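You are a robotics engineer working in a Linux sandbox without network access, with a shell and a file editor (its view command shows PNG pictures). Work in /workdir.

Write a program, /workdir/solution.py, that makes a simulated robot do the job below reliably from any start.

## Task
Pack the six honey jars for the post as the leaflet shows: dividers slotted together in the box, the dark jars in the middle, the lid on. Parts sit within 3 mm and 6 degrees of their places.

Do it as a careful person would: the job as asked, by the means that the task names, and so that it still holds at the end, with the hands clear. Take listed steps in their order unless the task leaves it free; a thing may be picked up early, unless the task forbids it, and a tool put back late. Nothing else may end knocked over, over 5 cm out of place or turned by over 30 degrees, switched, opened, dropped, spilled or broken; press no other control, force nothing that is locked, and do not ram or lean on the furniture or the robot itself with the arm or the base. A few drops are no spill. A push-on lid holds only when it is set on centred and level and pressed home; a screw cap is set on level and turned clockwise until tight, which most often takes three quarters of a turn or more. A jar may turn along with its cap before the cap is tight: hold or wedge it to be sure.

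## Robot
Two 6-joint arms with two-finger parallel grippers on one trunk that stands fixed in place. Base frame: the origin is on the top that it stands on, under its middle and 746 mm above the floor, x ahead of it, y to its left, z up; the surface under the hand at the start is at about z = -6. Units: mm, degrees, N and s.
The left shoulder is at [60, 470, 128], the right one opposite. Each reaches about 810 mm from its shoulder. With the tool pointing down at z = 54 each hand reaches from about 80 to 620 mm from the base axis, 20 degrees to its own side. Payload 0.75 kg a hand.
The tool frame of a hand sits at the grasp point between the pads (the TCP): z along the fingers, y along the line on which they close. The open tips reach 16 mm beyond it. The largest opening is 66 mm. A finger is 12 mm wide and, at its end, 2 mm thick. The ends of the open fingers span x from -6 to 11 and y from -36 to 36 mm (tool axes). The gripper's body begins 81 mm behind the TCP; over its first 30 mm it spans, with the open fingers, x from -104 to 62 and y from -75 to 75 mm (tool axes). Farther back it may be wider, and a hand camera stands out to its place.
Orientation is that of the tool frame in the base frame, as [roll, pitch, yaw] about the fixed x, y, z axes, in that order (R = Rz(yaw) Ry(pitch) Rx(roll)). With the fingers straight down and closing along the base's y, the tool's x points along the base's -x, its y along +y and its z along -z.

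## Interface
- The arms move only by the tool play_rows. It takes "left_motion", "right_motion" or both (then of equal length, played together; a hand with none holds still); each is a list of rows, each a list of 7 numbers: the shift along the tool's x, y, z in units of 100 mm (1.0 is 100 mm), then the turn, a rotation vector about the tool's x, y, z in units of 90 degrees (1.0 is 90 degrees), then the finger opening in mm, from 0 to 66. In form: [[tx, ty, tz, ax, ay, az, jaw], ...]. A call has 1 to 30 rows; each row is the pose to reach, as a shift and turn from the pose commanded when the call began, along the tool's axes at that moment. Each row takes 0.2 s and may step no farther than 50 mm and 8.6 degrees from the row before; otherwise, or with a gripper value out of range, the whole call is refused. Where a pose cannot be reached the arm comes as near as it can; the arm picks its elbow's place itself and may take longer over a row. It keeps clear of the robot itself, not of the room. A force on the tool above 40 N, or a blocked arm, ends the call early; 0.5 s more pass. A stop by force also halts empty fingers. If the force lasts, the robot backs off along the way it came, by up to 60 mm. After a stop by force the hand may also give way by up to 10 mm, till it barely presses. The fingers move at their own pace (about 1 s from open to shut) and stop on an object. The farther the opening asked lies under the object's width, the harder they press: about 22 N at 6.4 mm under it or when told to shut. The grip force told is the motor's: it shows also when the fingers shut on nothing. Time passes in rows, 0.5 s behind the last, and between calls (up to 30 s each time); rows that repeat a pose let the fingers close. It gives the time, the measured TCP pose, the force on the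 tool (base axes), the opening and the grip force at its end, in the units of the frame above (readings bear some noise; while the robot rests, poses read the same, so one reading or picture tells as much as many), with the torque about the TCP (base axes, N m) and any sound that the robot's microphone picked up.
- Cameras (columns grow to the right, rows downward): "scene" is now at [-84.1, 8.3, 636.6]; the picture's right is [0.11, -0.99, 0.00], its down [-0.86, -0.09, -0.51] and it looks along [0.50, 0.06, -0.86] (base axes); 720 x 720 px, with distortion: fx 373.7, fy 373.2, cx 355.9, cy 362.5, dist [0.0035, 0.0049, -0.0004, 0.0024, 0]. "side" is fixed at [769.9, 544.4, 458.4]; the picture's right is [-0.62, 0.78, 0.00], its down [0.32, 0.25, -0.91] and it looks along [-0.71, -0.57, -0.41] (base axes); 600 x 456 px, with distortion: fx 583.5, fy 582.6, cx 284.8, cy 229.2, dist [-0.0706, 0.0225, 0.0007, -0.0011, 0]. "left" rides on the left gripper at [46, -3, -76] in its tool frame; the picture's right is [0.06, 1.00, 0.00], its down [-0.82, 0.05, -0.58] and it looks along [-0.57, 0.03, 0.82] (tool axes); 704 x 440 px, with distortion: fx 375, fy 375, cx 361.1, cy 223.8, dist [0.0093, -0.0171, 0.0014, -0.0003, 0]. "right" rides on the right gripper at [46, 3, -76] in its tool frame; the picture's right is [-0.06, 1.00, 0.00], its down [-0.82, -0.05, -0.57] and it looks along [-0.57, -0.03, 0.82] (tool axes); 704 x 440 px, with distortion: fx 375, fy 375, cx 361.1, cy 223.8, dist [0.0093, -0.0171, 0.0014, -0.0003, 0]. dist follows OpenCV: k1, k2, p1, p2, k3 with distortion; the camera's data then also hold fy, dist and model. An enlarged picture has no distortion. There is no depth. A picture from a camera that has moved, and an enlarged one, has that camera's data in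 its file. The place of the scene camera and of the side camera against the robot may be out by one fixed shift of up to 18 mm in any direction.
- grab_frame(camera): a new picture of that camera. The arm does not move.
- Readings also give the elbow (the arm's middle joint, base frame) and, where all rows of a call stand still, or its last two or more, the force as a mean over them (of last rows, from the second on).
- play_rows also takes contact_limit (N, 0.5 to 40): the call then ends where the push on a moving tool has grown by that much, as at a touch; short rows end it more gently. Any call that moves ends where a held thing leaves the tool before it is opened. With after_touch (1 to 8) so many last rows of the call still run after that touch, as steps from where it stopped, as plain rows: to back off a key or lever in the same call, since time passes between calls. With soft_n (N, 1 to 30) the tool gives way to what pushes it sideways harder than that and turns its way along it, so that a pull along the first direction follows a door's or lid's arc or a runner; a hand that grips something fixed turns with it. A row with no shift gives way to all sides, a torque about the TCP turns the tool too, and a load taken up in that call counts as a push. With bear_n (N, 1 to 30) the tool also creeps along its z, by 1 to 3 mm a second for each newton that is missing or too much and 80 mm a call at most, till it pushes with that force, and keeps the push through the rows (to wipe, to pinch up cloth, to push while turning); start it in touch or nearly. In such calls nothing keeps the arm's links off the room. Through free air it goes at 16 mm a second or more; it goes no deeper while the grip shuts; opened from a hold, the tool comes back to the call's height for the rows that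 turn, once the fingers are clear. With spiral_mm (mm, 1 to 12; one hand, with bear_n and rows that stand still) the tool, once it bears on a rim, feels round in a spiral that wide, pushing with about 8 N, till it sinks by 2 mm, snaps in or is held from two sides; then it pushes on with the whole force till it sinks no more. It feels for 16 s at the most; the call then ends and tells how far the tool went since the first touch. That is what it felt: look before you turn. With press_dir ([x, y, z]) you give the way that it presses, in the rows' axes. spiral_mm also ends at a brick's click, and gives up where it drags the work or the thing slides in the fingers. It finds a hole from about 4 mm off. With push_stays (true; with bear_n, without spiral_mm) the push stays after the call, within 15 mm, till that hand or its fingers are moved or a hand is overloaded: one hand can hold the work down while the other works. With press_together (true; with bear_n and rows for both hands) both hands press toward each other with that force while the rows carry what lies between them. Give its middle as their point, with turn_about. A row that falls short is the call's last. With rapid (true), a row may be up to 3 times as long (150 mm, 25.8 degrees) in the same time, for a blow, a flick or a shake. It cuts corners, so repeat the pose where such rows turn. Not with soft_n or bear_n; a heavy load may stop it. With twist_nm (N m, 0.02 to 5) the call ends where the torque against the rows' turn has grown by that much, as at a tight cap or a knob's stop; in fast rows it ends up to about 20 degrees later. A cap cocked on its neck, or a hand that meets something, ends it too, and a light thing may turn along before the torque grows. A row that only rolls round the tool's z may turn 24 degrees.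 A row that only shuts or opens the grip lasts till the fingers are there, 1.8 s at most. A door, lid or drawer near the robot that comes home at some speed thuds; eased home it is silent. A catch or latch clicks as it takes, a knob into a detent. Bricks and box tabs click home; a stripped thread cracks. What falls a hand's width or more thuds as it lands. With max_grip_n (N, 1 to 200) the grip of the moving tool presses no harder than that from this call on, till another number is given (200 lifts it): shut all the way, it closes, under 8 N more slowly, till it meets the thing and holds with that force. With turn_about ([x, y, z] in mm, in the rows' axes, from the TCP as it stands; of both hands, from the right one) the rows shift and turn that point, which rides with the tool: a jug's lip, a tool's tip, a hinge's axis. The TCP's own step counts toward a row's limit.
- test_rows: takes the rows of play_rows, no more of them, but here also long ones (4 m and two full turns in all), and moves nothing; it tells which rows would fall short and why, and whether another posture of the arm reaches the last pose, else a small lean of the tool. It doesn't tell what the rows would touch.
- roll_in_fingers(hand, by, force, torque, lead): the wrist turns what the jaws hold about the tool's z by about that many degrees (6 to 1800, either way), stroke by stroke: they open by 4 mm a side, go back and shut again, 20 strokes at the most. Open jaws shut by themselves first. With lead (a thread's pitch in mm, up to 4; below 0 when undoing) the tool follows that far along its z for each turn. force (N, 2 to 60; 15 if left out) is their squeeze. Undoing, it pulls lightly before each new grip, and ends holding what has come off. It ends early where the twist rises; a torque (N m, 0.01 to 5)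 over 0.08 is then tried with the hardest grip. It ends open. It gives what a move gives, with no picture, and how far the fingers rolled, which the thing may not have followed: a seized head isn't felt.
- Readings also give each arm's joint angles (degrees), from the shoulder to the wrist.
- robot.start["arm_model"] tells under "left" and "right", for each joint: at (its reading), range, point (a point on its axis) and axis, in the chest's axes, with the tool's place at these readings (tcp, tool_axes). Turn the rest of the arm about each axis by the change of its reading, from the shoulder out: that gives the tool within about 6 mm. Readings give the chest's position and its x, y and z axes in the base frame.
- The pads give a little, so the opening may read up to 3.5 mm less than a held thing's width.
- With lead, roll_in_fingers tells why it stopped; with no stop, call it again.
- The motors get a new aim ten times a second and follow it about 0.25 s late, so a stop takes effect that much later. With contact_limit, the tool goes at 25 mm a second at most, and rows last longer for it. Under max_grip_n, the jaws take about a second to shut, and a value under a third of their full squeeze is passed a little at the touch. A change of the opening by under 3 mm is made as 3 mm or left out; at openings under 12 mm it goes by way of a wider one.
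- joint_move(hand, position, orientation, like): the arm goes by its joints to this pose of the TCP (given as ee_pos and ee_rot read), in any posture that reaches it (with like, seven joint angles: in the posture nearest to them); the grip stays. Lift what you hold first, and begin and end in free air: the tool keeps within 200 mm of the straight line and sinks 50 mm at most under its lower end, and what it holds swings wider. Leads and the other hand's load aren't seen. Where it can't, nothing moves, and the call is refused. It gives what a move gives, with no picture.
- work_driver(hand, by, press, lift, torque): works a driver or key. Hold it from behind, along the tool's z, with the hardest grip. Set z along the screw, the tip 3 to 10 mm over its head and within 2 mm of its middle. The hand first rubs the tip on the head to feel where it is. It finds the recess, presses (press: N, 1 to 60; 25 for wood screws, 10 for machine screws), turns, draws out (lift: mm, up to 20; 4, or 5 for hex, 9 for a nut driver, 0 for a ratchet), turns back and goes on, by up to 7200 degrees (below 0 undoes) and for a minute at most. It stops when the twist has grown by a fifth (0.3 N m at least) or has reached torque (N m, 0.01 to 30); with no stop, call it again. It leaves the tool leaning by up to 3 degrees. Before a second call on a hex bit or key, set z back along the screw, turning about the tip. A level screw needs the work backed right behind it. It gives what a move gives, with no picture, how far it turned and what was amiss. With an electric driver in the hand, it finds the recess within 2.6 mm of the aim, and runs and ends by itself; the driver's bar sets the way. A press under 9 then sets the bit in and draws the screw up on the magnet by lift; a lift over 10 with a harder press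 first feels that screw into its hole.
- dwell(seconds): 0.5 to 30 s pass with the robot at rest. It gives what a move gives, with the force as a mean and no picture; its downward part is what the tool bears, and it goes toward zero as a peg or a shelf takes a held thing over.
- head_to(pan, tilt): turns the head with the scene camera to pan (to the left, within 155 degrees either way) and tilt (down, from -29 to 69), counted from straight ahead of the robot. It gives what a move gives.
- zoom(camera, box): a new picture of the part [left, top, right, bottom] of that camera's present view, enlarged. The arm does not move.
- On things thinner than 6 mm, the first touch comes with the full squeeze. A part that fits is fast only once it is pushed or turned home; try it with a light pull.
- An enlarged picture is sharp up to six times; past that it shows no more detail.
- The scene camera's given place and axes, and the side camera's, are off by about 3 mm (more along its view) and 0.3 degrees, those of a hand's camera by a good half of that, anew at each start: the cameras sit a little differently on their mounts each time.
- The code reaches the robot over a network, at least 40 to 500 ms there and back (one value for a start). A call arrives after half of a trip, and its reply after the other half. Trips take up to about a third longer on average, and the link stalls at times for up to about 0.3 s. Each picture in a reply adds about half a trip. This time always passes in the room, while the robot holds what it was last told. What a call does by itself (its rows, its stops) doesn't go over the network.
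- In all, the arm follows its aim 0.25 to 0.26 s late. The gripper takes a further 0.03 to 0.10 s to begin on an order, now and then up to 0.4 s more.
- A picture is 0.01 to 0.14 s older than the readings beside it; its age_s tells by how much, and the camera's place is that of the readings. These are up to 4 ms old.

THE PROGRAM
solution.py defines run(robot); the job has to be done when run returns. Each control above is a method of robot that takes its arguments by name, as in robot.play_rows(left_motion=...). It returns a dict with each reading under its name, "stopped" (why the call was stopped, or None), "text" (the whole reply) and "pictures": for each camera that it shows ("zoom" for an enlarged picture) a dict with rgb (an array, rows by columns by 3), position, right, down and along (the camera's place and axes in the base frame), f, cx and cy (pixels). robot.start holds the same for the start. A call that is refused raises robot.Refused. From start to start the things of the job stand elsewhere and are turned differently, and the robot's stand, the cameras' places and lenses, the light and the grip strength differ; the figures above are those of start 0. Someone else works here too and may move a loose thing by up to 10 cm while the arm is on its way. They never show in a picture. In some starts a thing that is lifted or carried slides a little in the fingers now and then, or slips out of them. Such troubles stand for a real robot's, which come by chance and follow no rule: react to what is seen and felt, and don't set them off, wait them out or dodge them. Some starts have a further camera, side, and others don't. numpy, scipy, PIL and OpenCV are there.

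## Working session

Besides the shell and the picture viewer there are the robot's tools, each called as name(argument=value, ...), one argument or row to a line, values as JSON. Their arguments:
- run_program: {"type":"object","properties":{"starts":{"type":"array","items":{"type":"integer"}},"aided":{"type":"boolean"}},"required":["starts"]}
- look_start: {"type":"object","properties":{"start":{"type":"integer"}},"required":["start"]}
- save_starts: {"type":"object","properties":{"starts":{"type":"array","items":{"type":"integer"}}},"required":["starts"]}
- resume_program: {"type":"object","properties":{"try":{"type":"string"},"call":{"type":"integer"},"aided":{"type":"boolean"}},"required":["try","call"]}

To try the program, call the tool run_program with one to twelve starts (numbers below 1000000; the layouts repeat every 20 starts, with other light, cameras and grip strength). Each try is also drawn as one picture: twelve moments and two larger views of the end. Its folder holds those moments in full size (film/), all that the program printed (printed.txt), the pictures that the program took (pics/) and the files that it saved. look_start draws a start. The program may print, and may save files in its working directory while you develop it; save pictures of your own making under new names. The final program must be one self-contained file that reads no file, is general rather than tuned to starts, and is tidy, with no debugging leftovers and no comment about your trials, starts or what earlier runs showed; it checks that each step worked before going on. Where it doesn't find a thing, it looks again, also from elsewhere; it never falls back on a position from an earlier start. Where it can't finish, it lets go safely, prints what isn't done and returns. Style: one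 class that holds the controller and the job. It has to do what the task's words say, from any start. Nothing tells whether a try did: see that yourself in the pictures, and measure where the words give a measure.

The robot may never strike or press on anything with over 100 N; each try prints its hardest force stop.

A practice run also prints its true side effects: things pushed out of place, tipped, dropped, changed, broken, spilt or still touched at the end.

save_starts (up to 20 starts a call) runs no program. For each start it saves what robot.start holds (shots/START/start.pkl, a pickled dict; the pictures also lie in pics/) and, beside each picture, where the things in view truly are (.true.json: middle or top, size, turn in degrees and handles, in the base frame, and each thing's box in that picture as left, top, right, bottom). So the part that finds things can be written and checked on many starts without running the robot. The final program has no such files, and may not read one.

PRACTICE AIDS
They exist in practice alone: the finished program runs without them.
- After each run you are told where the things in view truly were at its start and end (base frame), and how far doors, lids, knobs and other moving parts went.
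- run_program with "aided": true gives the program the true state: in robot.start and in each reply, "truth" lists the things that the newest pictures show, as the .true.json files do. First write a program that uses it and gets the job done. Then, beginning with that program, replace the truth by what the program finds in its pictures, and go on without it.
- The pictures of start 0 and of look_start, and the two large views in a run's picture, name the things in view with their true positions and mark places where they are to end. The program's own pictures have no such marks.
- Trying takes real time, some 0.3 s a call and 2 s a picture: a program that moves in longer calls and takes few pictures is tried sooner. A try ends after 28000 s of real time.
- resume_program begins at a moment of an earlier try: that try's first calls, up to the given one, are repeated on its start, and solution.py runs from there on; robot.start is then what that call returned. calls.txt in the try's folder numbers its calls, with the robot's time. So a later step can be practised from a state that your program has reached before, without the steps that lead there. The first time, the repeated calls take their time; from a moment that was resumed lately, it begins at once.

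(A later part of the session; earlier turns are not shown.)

run_program(
  starts=[1,3,4,5,8,9,10,11,12,13],
  aided=true,
)

```text
start 1: the program ran to its end; ended at 689 s after 453 calls; force stops 0; side effects: jar lid is still touched; picture: runs/011_start1/film.png
truly, at the start (base frame, mm): honey gift box middle [264.0, -32.0, 17.0], turned 144.0 degrees; long card divider middle [270.0, 198.0, 23.0], turned -91.0 degrees; short card divider middle [170.0, 199.0, 23.0], turned -91.0 degrees; short card divider middle [220.0, 199.0, 23.0], turned -91.0 degrees; green box lid middle [358.0, 197.0, 44.0], turned -91.0 degrees; light honey jar middle [272.0, -209.0, 38.0], turned 96.0 degrees; light honey jar middle [212.0, -305.0, 38.0], turned -149.0 degrees; light honey jar middle [353.0, -201.0, 38.0], turned 96.0 degrees; light honey jar middle [280.0, -291.0, 38.0], turned 96.0 degrees; dark honey jar middle [194.0, -193.0, 38.0], turned 130.0 degrees; dark honey jar middle [372.0, -308.0, 38.0], turned -93.0 degrees; honey pack leaflet middle [549.0, -6.0, 130.0], turned -93.0 degrees; jar board middle [276.0, -250.0, 1.0], turned -84.0 degrees; divider board middle [275.0, 198.0, 7.0], turned -91.0 degrees; small orange t-shirt middle [499.0, -470.0, 29.0], its own corners (two of the hem, then the upper outer ends) [[578.0, -468.0, -1.0], [506.0, -474.0, -1.0], [454.0, -370.0, -2.0], [551.0, -549.0, -2.0]], the middle of its top edge [416.0, -444.0, 2.0], 20% lying open
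truly, at the end (base frame, mm): honey gift box middle [263.0, -30.0, 17.0], turned 144.0 degrees; long card divider middle [263.0, -29.0, 19.0], turned -36.0 degrees; short card divider middle [242.0, -13.0, 19.0], turned -126.0 degrees; short card divider middle [284.0, -44.0, 19.0], turned -125.0 degrees; green box lid middle [263.0, -30.0, 64.0], turned -36.0 degrees; light honey jar middle [206.0, -21.0, 34.0], turned 89.0 degrees; light honey jar middle [320.0, -39.0, 34.0], turned -158.0 degrees; light honey jar middle [237.0, 22.0, 34.0], turned 89.0 degrees; light honey jar middle [290.0, -81.0, 34.0], turned 91.0 degrees; dark honey jar middle [279.0, -8.0, 34.0], turned 125.0 degrees; dark honey jar middle [248.0, -52.0, 34.0], turned -100.0 degrees; jar board middle [276.0, -250.0, 1.0], turned -84.0 degrees; divider board middle [274.0, 198.0, 7.0], turned -91.0 degrees; honey pack leaflet middle [549.0, -6.0, 130.0], turned -93.0 degrees; small orange t-shirt middle [499.0, -470.0, 29.0], its own corners (two of the hem, then the upper outer ends) [[578.0, -468.0, -1.0], [506.0, -474.0, -1.0], [454.0, -370.0, -2.0], [551.0, -549.0, -2.0]], the middle of its top edge [416.0, -444.0, 2.0], 20% lying open
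Setback: the box has moved
Setback: the box has moved
Setback: the box has moved
Not done: lid on top
real 773 cpu 44

start 3: the program ran to its end; ended at 404 s after 317 calls; force stops 0; side effects: none; picture: runs/011_start3/film.png
truly, at the start (base frame, mm): honey gift box middle [168.0, 11.0, 12.0], turned -72.0 degrees; long card divider middle [169.0, 250.0, 18.0], turned -94.0 degrees; short card divider middle [69.0, 257.0, 18.0], turned -94.0 degrees; short card divider middle [119.0, 253.0, 18.0], turned -94.0 degrees; green box lid middle [256.0, 243.0, 38.0], turned -94.0 degrees; light honey jar middle [184.0, -144.0, 33.0], turned 91.0 degrees; light honey jar middle [103.0, -227.0, 33.0], turned 91.0 degrees; light honey jar middle [266.0, -143.0, 33.0], turned 91.0 degrees; light honey jar middle [185.0, -226.0, 33.0], turned 91.0 degrees; dark honey jar middle [102.0, -145.0, 33.0], turned 91.0 degrees; dark honey jar middle [256.0, -232.0, 33.0], turned -16.0 degrees; honey pack leaflet middle [452.0, 32.0, 125.0], turned -89.0 degrees; jar board middle [184.0, -185.0, -4.0], turned -89.0 degrees; divider board middle [174.0, 249.0, 2.0], turned -94.0 degrees; small orange t-shirt middle [435.0, -377.0, 24.0], its own corners (two of the hem, then the upper outer ends) [[356.0, -383.0, -7.0], [428.0, -373.0, -7.0], [485.0, -475.0, -7.0], [379.0, -301.0, -7.0]], the middle of its top edge [519.0, -399.0, -3.0], 21% lying open
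truly, at the end (base frame, mm): honey gift box middle [166.0, 16.0, 12.0], turned -71.0 degrees; long card divider middle [166.0, 16.0, 14.0], turned -71.0 degrees; short card divider middle [158.0, 41.0, 14.0], turned -161.0 degrees; short card divider middle [174.0, -9.0, 14.0], turned -162.0 degrees; green box lid middle [256.0, 243.0, 38.0], turned -94.0 degrees; light honey jar middle [173.0, 74.0, 29.0], turned 93.0 degrees; light honey jar middle [158.0, -42.0, 29.0], turned 97.0 degrees; light honey jar middle [327.0, -130.0, 19.0], turned 59.0 degrees; light honey jar middle [124.0, 55.0, 29.0], turned 90.0 degrees; dark honey jar middle [189.0, 24.0, 29.0], turned 93.0 degrees; dark honey jar middle [140.0, 9.0, 29.0], turned -13.0 degrees; small orange t-shirt middle [435.0, -377.0, 24.0], its own corners (two of the hem, then the upper outer ends) [[356.0, -383.0, -7.0], [428.0, -373.0, -7.0], [485.0, -475.0, -7.0], [379.0, -301.0, -7.0]], the middle of its top edge [519.0, -399.0, -3.0], 21% lying open; divider board middle [173.0, 249.0, 2.0], turned -94.0 degrees; jar board middle [184.0, -185.0, -4.0], turned -89.0 degrees; honey pack leaflet middle [452.0, 32.0, 125.0], turned -89.0 degrees
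Setback: the right hand was stopped: stopped in row 7 (right hand): the held thing left the tool; the commanded pose is now the measured one
Setback: the light jar 4 is not to be seen
Setback: the light jar 4 is not to be seen
Not done: light jar 4, lid on top
real 494 cpu 35

start 4: the program ran to its end; ended at 181 s after 147 calls; force stops 0; side effects: jar cross is still touched; picture: runs/011_start4/film.png
truly, at the start (base frame, mm): honey gift box middle [233.0, 52.0, 11.0], turned -96.0 degrees; long card divider middle [283.0, 256.0, 17.0], turned -94.0 degrees; short card divider middle [183.0, 263.0, 17.0], turned -94.0 degrees; short card divider middle [233.0, 259.0, 17.0], turned -94.0 degrees; green box lid middle [371.0, 250.0, 37.0], turned -94.0 degrees; light honey jar middle [276.0, -124.0, 32.0], turned 95.0 degrees; light honey jar middle [201.0, -213.0, 32.0], turned 95.0 degrees; light honey jar middle [358.0, -117.0, 32.0], turned 95.0 degrees; light honey jar middle [283.0, -206.0, 32.0], turned 95.0 degrees; dark honey jar middle [194.0, -131.0, 32.0], turned 95.0 degrees; dark honey jar middle [358.0, -228.0, 32.0], turned -94.0 degrees; divider board middle [288.0, 256.0, 1.0], turned -94.0 degrees; honey pack leaflet middle [542.0, 47.0, 124.0], turned -93.0 degrees; jar board middle [279.0, -165.0, -5.0], turned -85.0 degrees; small orange t-shirt middle [499.0, -399.0, 25.0], its own corners (two of the hem, then the upper outer ends) [[490.0, -443.0, -8.0], [473.0, -392.0, -7.0], [496.0, -283.0, -8.0], [555.0, -442.0, -8.0]], the middle of its top edge [501.0, -370.0, 47.0], 18% lying open
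truly, at the end (base frame, mm): honey gift box middle [238.0, 53.0, 11.0], turned -97.0 degrees; long card divider middle [238.0, 51.0, 13.0], turned -97.0 degrees; short card divider middle [183.0, 263.0, 17.0], turned -94.0 degrees; short card divider middle [239.0, 25.0, 33.0], turned -6.0 degrees; green box lid middle [370.0, 250.0, 37.0], turned -94.0 degrees; light honey jar middle [276.0, -124.0, 32.0], turned 95.0 degrees; light honey jar middle [201.0, -213.0, 32.0], turned 95.0 degrees; light honey jar middle [358.0, -117.0, 32.0], turned 95.0 degrees; light honey jar middle [283.0, -206.0, 32.0], turned 95.0 degrees; dark honey jar middle [194.0, -131.0, 32.0], turned 95.0 degrees; dark honey jar middle [358.0, -228.0, 32.0], turned -94.0 degrees; jar board middle [279.0, -165.0, -5.0], turned -85.0 degrees; divider board middle [287.0, 256.0, 1.0], turned -94.0 degrees; honey pack leaflet middle [542.0, 47.0, 124.0], turned -93.0 degrees; small orange t-shirt middle [499.0, -399.0, 25.0], its own corners (two of the hem, then the upper outer ends) [[490.0, -443.0, -8.0], [473.0, -392.0, -7.0], [496.0, -283.0, -8.0], [555.0, -442.0, -8.0]], the middle of its top edge [501.0, -370.0, 47.0], 18% lying open
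Setback: the short divider 1 does not go down to its seat
Setback: the short divider 1 does not go down to its seat
Setback: the short divider 1 does not go down to its seat
Not done: short divider 1, short divider 2, dark jar 1, dark jar 2, light jar 1, light jar 2, light jar 3, light jar 4, lid on top
real 263 cpu 10

start 5: the program ran to its end; ended at 631 s after 383 calls; force stops 0; side effects: none; picture: runs/011_start5/film.png
truly, at the start (base frame, mm): honey gift box middle [212.0, 14.0, 16.0], turned 113.0 degrees; long card divider middle [205.0, 248.0, 22.0], turned -83.0 degrees; short card divider middle [106.0, 236.0, 22.0], turned -83.0 degrees; short card divider middle [155.0, 242.0, 22.0], turned -83.0 degrees; green box lid middle [292.0, 258.0, 43.0], turned -83.0 degrees; light honey jar middle [216.0, -193.0, 37.0], turned 95.0 degrees; light honey jar middle [141.0, -281.0, 37.0], turned 95.0 degrees; light honey jar middle [298.0, -186.0, 37.0], turned 95.0 degrees; light honey jar middle [223.0, -274.0, 37.0], turned 95.0 degrees; dark honey jar middle [151.0, -192.0, 37.0], turned 107.0 degrees; dark honey jar middle [305.0, -268.0, 37.0], turned 95.0 degrees; honey pack leaflet middle [490.0, 39.0, 129.0], turned -89.0 degrees; jar board middle [219.0, -234.0, 0.0], turned -85.0 degrees; small orange t-shirt middle [467.0, -405.0, 31.0], its own corners (two of the hem, then the upper outer ends) [[474.0, -361.0, -3.0], [494.0, -411.0, -2.0], [478.0, -520.0, -3.0], [409.0, -366.0, -3.0]], the middle of its top edge [467.0, -434.0, 52.0], 18% lying open; divider board middle [210.0, 249.0, 6.0], turned -83.0 degrees
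truly, at the end (base frame, mm): honey gift box middle [213.0, 15.0, 16.0], turned 114.0 degrees; long card divider middle [213.0, 15.0, 18.0], turned -66.0 degrees; short card divider middle [203.0, 39.0, 18.0], turned -156.0 degrees; short card divider middle [223.0, -9.0, 18.0], turned -157.0 degrees; green box lid middle [213.0, 14.0, 59.0], turned -66.0 degrees; light honey jar middle [169.0, 51.0, 33.0], turned 104.0 degrees; light honey jar middle [210.0, -43.0, 33.0], turned 88.0 degrees; light honey jar middle [259.0, -22.0, 33.0], turned 89.0 degrees; light honey jar middle [216.0, 72.0, 33.0], turned 87.0 degrees; dark honey jar middle [237.0, 27.0, 33.0], turned 100.0 degrees; dark honey jar middle [190.0, 4.0, 33.0], turned 92.0 degrees; divider board middle [210.0, 249.0, 6.0], turned -83.0 degrees; jar board middle [219.0, -233.0, 0.0], turned -85.0 degrees; small orange t-shirt middle [467.0, -405.0, 31.0], its own corners (two of the hem, then the upper outer ends) [[474.0, -361.0, -3.0], [494.0, -411.0, -2.0], [478.0, -520.0, -3.0], [409.0, -366.0, -3.0]], the middle of its top edge [467.0, -434.0, 52.0], 18% lying open
The jars are packed and the lid is on.
real 703 cpu 38

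start 8: the program ran to its end; ended at 192 s after 163 calls; force stops 0; side effects: none; picture: runs/011_start8/film.png
truly, at the start (base frame, mm): honey gift box middle [282.0, 45.0, 15.0], turned 92.0 degrees; long card divider middle [341.0, 276.0, 21.0], turned -91.0 degrees; short card divider middle [241.0, 278.0, 21.0], turned -91.0 degrees; short card divider middle [291.0, 277.0, 21.0], turned -91.0 degrees; green box lid middle [429.0, 274.0, 41.0], turned -91.0 degrees; light honey jar middle [357.0, -137.0, 36.0], turned 84.0 degrees; light honey jar middle [266.0, -210.0, 36.0], turned 84.0 degrees; light honey jar middle [438.0, -146.0, 36.0], turned 84.0 degrees; light honey jar middle [348.0, -219.0, 36.0], turned 84.0 degrees; dark honey jar middle [275.0, -128.0, 36.0], turned 84.0 degrees; dark honey jar middle [409.0, -251.0, 36.0], turned 84.0 degrees; jar board middle [352.0, -178.0, -1.0], turned -96.0 degrees; divider board middle [346.0, 276.0, 5.0], turned -91.0 degrees; honey pack leaflet middle [608.0, 26.0, 127.0], turned -89.0 degrees; small orange t-shirt middle [583.0, -400.0, 29.0], its own corners (two of the hem, then the upper outer ends) [[576.0, -444.0, -4.0], [556.0, -394.0, -3.0], [573.0, -284.0, -4.0], [641.0, -439.0, -4.0]], the middle of its top edge [583.0, -370.0, 51.0], 18% lying open
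truly, at the end (base frame, mm): honey gift box middle [283.0, 45.0, 15.0], turned 92.0 degrees; long card divider middle [283.0, 45.0, 17.0], turned -88.0 degrees; short card divider middle [281.0, 72.0, 17.0], turned 2.0 degrees; short card divider middle [284.0, 19.0, 17.0], turned 2.0 degrees; green box lid middle [428.0, 274.0, 41.0], turned -91.0 degrees; light honey jar middle [357.0, -137.0, 36.0], turned 84.0 degrees; light honey jar middle [267.0, -210.0, 36.0], turned 84.0 degrees; light honey jar middle [438.0, -146.0, 36.0], turned 84.0 degrees; light honey jar middle [348.0, -219.0, 36.0], turned 84.0 degrees; dark honey jar middle [257.0, 43.0, 32.0], turned 91.0 degrees; dark honey jar middle [409.0, -251.0, 36.0], turned 84.0 degrees; divider board middle [345.0, 276.0, 5.0], turned -91.0 degrees; jar board middle [352.0, -178.0, -1.0], turned -96.0 degrees; small orange t-shirt middle [583.0, -400.0, 29.0], its own corners (two of the hem, then the upper outer ends) [[576.0, -444.0, -4.0], [556.0, -394.0, -3.0], [573.0, -284.0, -4.0], [641.0, -439.0, -4.0]], the middle of its top edge [583.0, -370.0, 51.0], 18% lying open
Setback: the dark jar 2 is not to be seen
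Setback: the dark jar 2 is not to be seen
Setback: the dark jar 2 is not to be seen
Not done: dark jar 2, light jar 1, light jar 2, light jar 3, light jar 4, lid on top
real 258 cpu 23

start 9: the program ran to its end; ended at 499 s after 456 calls; force stops 0; side effects: none; picture: runs/011_start9/film.png
truly, at the start (base frame, mm): honey gift box middle [132.0, 12.0, 19.0], turned 95.0 degrees; long card divider middle [202.0, 234.0, 25.0], turned -93.0 degrees; short card divider middle [103.0, 239.0, 25.0], turned -93.0 degrees; short card divider middle [152.0, 236.0, 25.0], turned -93.0 degrees; green box lid middle [290.0, 230.0, 45.0], turned -93.0 degrees; light honey jar middle [216.0, -193.0, 40.0], turned 90.0 degrees; light honey jar middle [144.0, -285.0, 40.0], turned -91.0 degrees; light honey jar middle [298.0, -193.0, 40.0], turned 90.0 degrees; light honey jar middle [216.0, -275.0, 40.0], turned 90.0 degrees; dark honey jar middle [132.0, -170.0, 40.0], turned 153.0 degrees; dark honey jar middle [278.0, -293.0, 40.0], turned 179.0 degrees; jar board middle [216.0, -234.0, 3.0], turned -90.0 degrees; honey pack leaflet middle [478.0, -12.0, 132.0], turned -93.0 degrees; divider board middle [207.0, 234.0, 9.0], turned -93.0 degrees; small orange t-shirt middle [428.0, -417.0, 33.0], its own corners (two of the hem, then the upper outer ends) [[438.0, -374.0, 0.0], [455.0, -425.0, 1.0], [433.0, -533.0, 0.0], [373.0, -375.0, 0.0]], the middle of its top edge [427.0, -447.0, 55.0], 18% lying open
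truly, at the end (base frame, mm): honey gift box middle [143.0, 25.0, 19.0], turned 97.0 degrees; long card divider middle [143.0, 25.0, 21.0], turned -83.0 degrees; short card divider middle [140.0, 51.0, 21.0], turned 7.0 degrees; short card divider middle [147.0, 0.0, 21.0], turned 7.0 degrees; green box lid middle [143.0, 24.0, 61.0], turned -83.0 degrees; light honey jar middle [110.0, 74.0, 36.0], turned 83.0 degrees; light honey jar middle [174.0, -22.0, 36.0], turned -101.0 degrees; light honey jar middle [122.0, -29.0, 36.0], turned 82.0 degrees; light honey jar middle [161.0, 81.0, 36.0], turned 80.0 degrees; dark honey jar middle [116.0, 23.0, 36.0], turned 145.0 degrees; dark honey jar middle [167.0, 28.0, 36.0], turned 171.0 degrees; small orange t-shirt middle [428.0, -417.0, 33.0], its own corners (two of the hem, then the upper outer ends) [[438.0, -374.0, 0.0], [455.0, -425.0, 1.0], [433.0, -533.0, 0.0], [373.0, -375.0, 0.0]], the middle of its top edge [427.0, -447.0, 55.0], 18% lying open; jar board middle [216.0, -234.0, 3.0], turned -90.0 degrees; divider board middle [207.0, 234.0, 9.0], turned -93.0 degrees
Setback: the short divider 1 does not go down to its seat
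Setback: the short divider 1 does not go down to its seat
The jars are packed and the lid is on.
real 653 cpu 40

start 10: the program ran to its end; ended at 481 s after 382 calls; force stops 0; side effects: none; picture: runs/011_start10/film.png
truly, at the start (base frame, mm): honey gift box middle [239.0, 17.0, 15.0], turned -156.0 degrees; long card divider middle [294.0, 232.0, 21.0], turned -95.0 degrees; short card divider middle [194.0, 241.0, 21.0], turned -95.0 degrees; short card divider middle [244.0, 237.0, 21.0], turned -95.0 degrees; green box lid middle [381.0, 225.0, 42.0], turned -95.0 degrees; light honey jar middle [253.0, -168.0, 36.0], turned 17.0 degrees; light honey jar middle [195.0, -258.0, 36.0], turned 97.0 degrees; light honey jar middle [348.0, -158.0, 36.0], turned 97.0 degrees; light honey jar middle [276.0, -248.0, 36.0], turned 97.0 degrees; dark honey jar middle [185.0, -176.0, 36.0], turned 97.0 degrees; dark honey jar middle [368.0, -277.0, 36.0], turned 1.0 degrees; jar board middle [271.0, -208.0, -1.0], turned -83.0 degrees; divider board middle [299.0, 232.0, 5.0], turned -95.0 degrees; honey pack leaflet middle [558.0, 11.0, 128.0], turned -95.0 degrees; small orange t-shirt middle [490.0, -418.0, 30.0], its own corners (two of the hem, then the upper outer ends) [[479.0, -461.0, -3.0], [464.0, -409.0, -3.0], [490.0, -302.0, -4.0], [544.0, -462.0, -4.0]], the middle of its top edge [493.0, -388.0, 51.0], 18% lying open
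truly, at the end (base frame, mm): honey gift box middle [237.0, 23.0, 15.0], turned -156.0 degrees; long card divider middle [237.0, 24.0, 17.0], turned -156.0 degrees; short card divider middle [261.0, 34.0, 17.0], turned -67.0 degrees; short card divider middle [213.0, 13.0, 17.0], turned -67.0 degrees; green box lid middle [237.0, 23.0, 58.0], turned -157.0 degrees; light honey jar middle [274.0, 69.0, 32.0], turned 11.0 degrees; light honey jar middle [178.0, 27.0, 32.0], turned 88.0 degrees; light honey jar middle [199.0, -21.0, 32.0], turned 89.0 degrees; light honey jar middle [296.0, 22.0, 32.0], turned 90.0 degrees; dark honey jar middle [226.0, 46.0, 32.0], turned 89.0 degrees; dark honey jar middle [246.0, -1.0, 32.0], turned -6.0 degrees; divider board middle [298.0, 232.0, 5.0], turned -95.0 degrees; jar board middle [271.0, -208.0, -1.0], turned -83.0 degrees; small orange t-shirt middle [490.0, -418.0, 30.0], its own corners (two of the hem, then the upper outer ends) [[479.0, -461.0, -3.0], [464.0, -409.0, -3.0], [490.0, -302.0, -4.0], [544.0, -462.0, -4.0]], the middle of its top edge [493.0, -388.0, 51.0], 18% lying open
The jars are packed and the lid is on.
real 562 cpu 38

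start 11: the program ran to its end; ended at 484 s after 377 calls; force stops 0; side effects: none; picture: runs/011_start11/film.png
truly, at the start (base frame, mm): honey gift box middle [254.0, 59.0, 13.0], turned -88.0 degrees; long card divider middle [251.0, 287.0, 19.0], turned -77.0 degrees; short card divider middle [154.0, 265.0, 19.0], turned -77.0 degrees; short card divider middle [203.0, 276.0, 19.0], turned -77.0 degrees; green box lid middle [335.0, 322.0, 40.0], turned -81.0 degrees; light honey jar middle [293.0, -121.0, 34.0], turned 107.0 degrees; light honey jar middle [238.0, -223.0, 34.0], turned 107.0 degrees; light honey jar middle [371.0, -97.0, 34.0], turned 107.0 degrees; light honey jar middle [317.0, -199.0, 34.0], turned 107.0 degrees; dark honey jar middle [214.0, -145.0, 34.0], turned 107.0 degrees; dark honey jar middle [398.0, -195.0, 34.0], turned -50.0 degrees; jar board middle [305.0, -160.0, -3.0], turned -73.0 degrees; honey pack leaflet middle [550.0, 71.0, 126.0], turned -87.0 degrees; divider board middle [256.0, 289.0, 3.0], turned -77.0 degrees; small orange t-shirt middle [543.0, -337.0, 28.0], its own corners (two of the hem, then the upper outer ends) [[548.0, -293.0, -5.0], [570.0, -342.0, -5.0], [559.0, -452.0, -6.0], [483.0, -301.0, -6.0]], the middle of its top edge [544.0, -367.0, 50.0], 18% lying open
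truly, at the end (base frame, mm): honey gift box middle [254.0, 62.0, 13.0], turned -88.0 degrees; long card divider middle [254.0, 62.0, 15.0], turned -88.0 degrees; short card divider middle [253.0, 88.0, 15.0], turned 2.0 degrees; short card divider middle [255.0, 36.0, 15.0], turned 2.0 degrees; green box lid middle [255.0, 61.0, 56.0], turned -88.0 degrees; light honey jar middle [277.0, 114.0, 30.0], turned 140.0 degrees; light honey jar middle [228.0, 113.0, 30.0], turned 109.0 degrees; light honey jar middle [282.0, 12.0, 30.0], turned 109.0 degrees; light honey jar middle [229.0, 8.0, 30.0], turned 109.0 degrees; dark honey jar middle [229.0, 60.0, 30.0], turned 108.0 degrees; dark honey jar middle [279.0, 63.0, 30.0], turned -50.0 degrees; divider board middle [256.0, 289.0, 3.0], turned -77.0 degrees; jar board middle [305.0, -160.0, -3.0], turned -73.0 degrees; small orange t-shirt middle [543.0, -337.0, 28.0], its own corners (two of the hem, then the upper outer ends) [[548.0, -293.0, -5.0], [570.0, -342.0, -5.0], [559.0, -452.0, -6.0], [483.0, -301.0, -6.0]], the middle of its top edge [544.0, -367.0, 50.0], 18% lying open
The jars are packed and the lid is on.
real 589 cpu 37

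start 12: the program ran to its end; ended at 507 s after 403 calls; force stops 0; side effects: none; picture: runs/011_start12/film.png
truly, at the start (base frame, mm): honey gift box middle [221.0, 30.0, 11.0], turned 21.0 degrees; long card divider middle [268.0, 260.0, 17.0], turned -89.0 degrees; short card divider middle [168.0, 258.0, 17.0], turned -89.0 degrees; short card divider middle [218.0, 259.0, 17.0], turned -89.0 degrees; green box lid middle [356.0, 261.0, 38.0], turned -89.0 degrees; light honey jar middle [269.0, -167.0, 32.0], turned 88.0 degrees; light honey jar middle [184.0, -247.0, 32.0], turned 88.0 degrees; light honey jar middle [351.0, -170.0, 32.0], turned 88.0 degrees; light honey jar middle [266.0, -249.0, 32.0], turned 88.0 degrees; dark honey jar middle [187.0, -151.0, 32.0], turned -31.0 degrees; dark honey jar middle [365.0, -273.0, 32.0], turned 101.0 degrees; jar board middle [268.0, -208.0, -5.0], turned -92.0 degrees; honey pack leaflet middle [534.0, 26.0, 124.0], turned -91.0 degrees; divider board middle [273.0, 260.0, 1.0], turned -89.0 degrees; small orange t-shirt middle [498.0, -401.0, 26.0], its own corners (two of the hem, then the upper outer ends) [[506.0, -357.0, -7.0], [525.0, -408.0, -7.0], [506.0, -517.0, -8.0], [441.0, -360.0, -8.0]], the middle of its top edge [497.0, -431.0, 47.0], 18% lying open
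truly, at the end (base frame, mm): honey gift box middle [220.0, 34.0, 11.0], turned 22.0 degrees; long card divider middle [219.0, 35.0, 13.0], turned -158.0 degrees; short card divider middle [243.0, 44.0, 13.0], turned -68.0 degrees; short card divider middle [195.0, 25.0, 13.0], turned -68.0 degrees; green box lid middle [221.0, 34.0, 54.0], turned -158.0 degrees; light honey jar middle [258.0, 78.0, 28.0], turned 93.0 degrees; light honey jar middle [162.0, 39.0, 28.0], turned 95.0 degrees; light honey jar middle [181.0, -9.0, 28.0], turned 95.0 degrees; light honey jar middle [277.0, 30.0, 28.0], turned 96.0 degrees; dark honey jar middle [228.0, 10.0, 28.0], turned -24.0 degrees; dark honey jar middle [211.0, 58.0, 28.0], turned 111.0 degrees; divider board middle [272.0, 260.0, 1.0], turned -89.0 degrees; jar board middle [268.0, -208.0, -5.0], turned -92.0 degrees; small orange t-shirt middle [498.0, -401.0, 26.0], its own corners (two of the hem, then the upper outer ends) [[506.0, -357.0, -7.0], [525.0, -408.0, -7.0], [506.0, -517.0, -8.0], [441.0, -360.0, -8.0]], the middle of its top edge [497.0, -431.0, 47.0], 18% lying open
Setback: the right hand was stopped: stopped in row 4 (right hand): the held thing left the tool; the commanded pose is now the measured one
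The jars are packed and the lid is on.
real 608 cpu 40

start 13: the program ran to its end; ended at 463 s after 410 calls; force stops 0; side effects: none; picture: runs/011_start13/film.png
truly, at the start (base frame, mm): honey gift box middle [216.0, -11.0, 17.0], turned -128.0 degrees; long card divider middle [252.0, 281.0, 23.0], turned -82.0 degrees; short card divider middle [153.0, 267.0, 23.0], turned -82.0 degrees; short card divider middle [202.0, 274.0, 23.0], turned -82.0 degrees; green box lid middle [339.0, 293.0, 43.0], turned -82.0 degrees; light honey jar middle [262.0, -184.0, 38.0], turned 84.0 degrees; light honey jar middle [172.0, -258.0, 38.0], turned 84.0 degrees; light honey jar middle [343.0, -193.0, 38.0], turned 84.0 degrees; light honey jar middle [254.0, -266.0, 38.0], turned 84.0 degrees; dark honey jar middle [180.0, -176.0, 38.0], turned 84.0 degrees; dark honey jar middle [335.0, -274.0, 38.0], turned 84.0 degrees; jar board middle [258.0, -225.0, 1.0], turned -96.0 degrees; honey pack leaflet middle [525.0, 19.0, 129.0], turned -94.0 degrees; small orange t-shirt middle [468.0, -411.0, 31.0], its own corners (two of the hem, then the upper outer ends) [[458.0, -454.0, -2.0], [442.0, -403.0, -2.0], [466.0, -295.0, -2.0], [523.0, -454.0, -3.0]], the middle of its top edge [470.0, -381.0, 53.0], 18% lying open; divider board middle [257.0, 282.0, 7.0], turned -82.0 degrees
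truly, at the end (base frame, mm): honey gift box middle [217.0, -9.0, 16.0], turned -127.0 degrees; long card divider middle [217.0, -9.0, 18.0], turned -127.0 degrees; short card divider middle [232.0, 12.0, 18.0], turned -37.0 degrees; short card divider middle [201.0, -30.0, 18.0], turned -36.0 degrees; green box lid middle [217.0, -8.0, 59.0], turned -127.0 degrees; light honey jar middle [270.0, 18.0, 33.0], turned 77.0 degrees; light honey jar middle [165.0, -34.0, 33.0], turned 78.0 degrees; light honey jar middle [207.0, -67.0, 33.0], turned 77.0 degrees; light honey jar middle [227.0, 48.0, 33.0], turned 76.0 degrees; dark honey jar middle [236.0, -25.0, 33.0], turned 75.0 degrees; dark honey jar middle [195.0, 6.0, 33.0], turned 76.0 degrees; divider board middle [257.0, 282.0, 7.0], turned -82.0 degrees; small orange t-shirt middle [468.0, -411.0, 31.0], its own corners (two of the hem, then the upper outer ends) [[458.0, -454.0, -2.0], [442.0, -403.0, -2.0], [466.0, -295.0, -2.0], [523.0, -454.0, -3.0]], the middle of its top edge [470.0, -381.0, 53.0], 18% lying open; jar board middle [258.0, -225.0, 1.0], turned -96.0 degrees
Setback: the box has moved
Setback: the box has moved
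The jars are packed and the lid is on.
real 583 cpu 41
```

```bash
cd /workdir && ls && wc -l src/*.py
```

```text
dev
pics
runs
shots
solution.py
src
start0
  168 src/00_head.py
  203 src/10_shapes.py
   14 src/20_class.py
  237 src/25_arm.py
  175 src/30_fit.py
  209 src/40_see.py
  288 src/50_job.py
 1294 total
```

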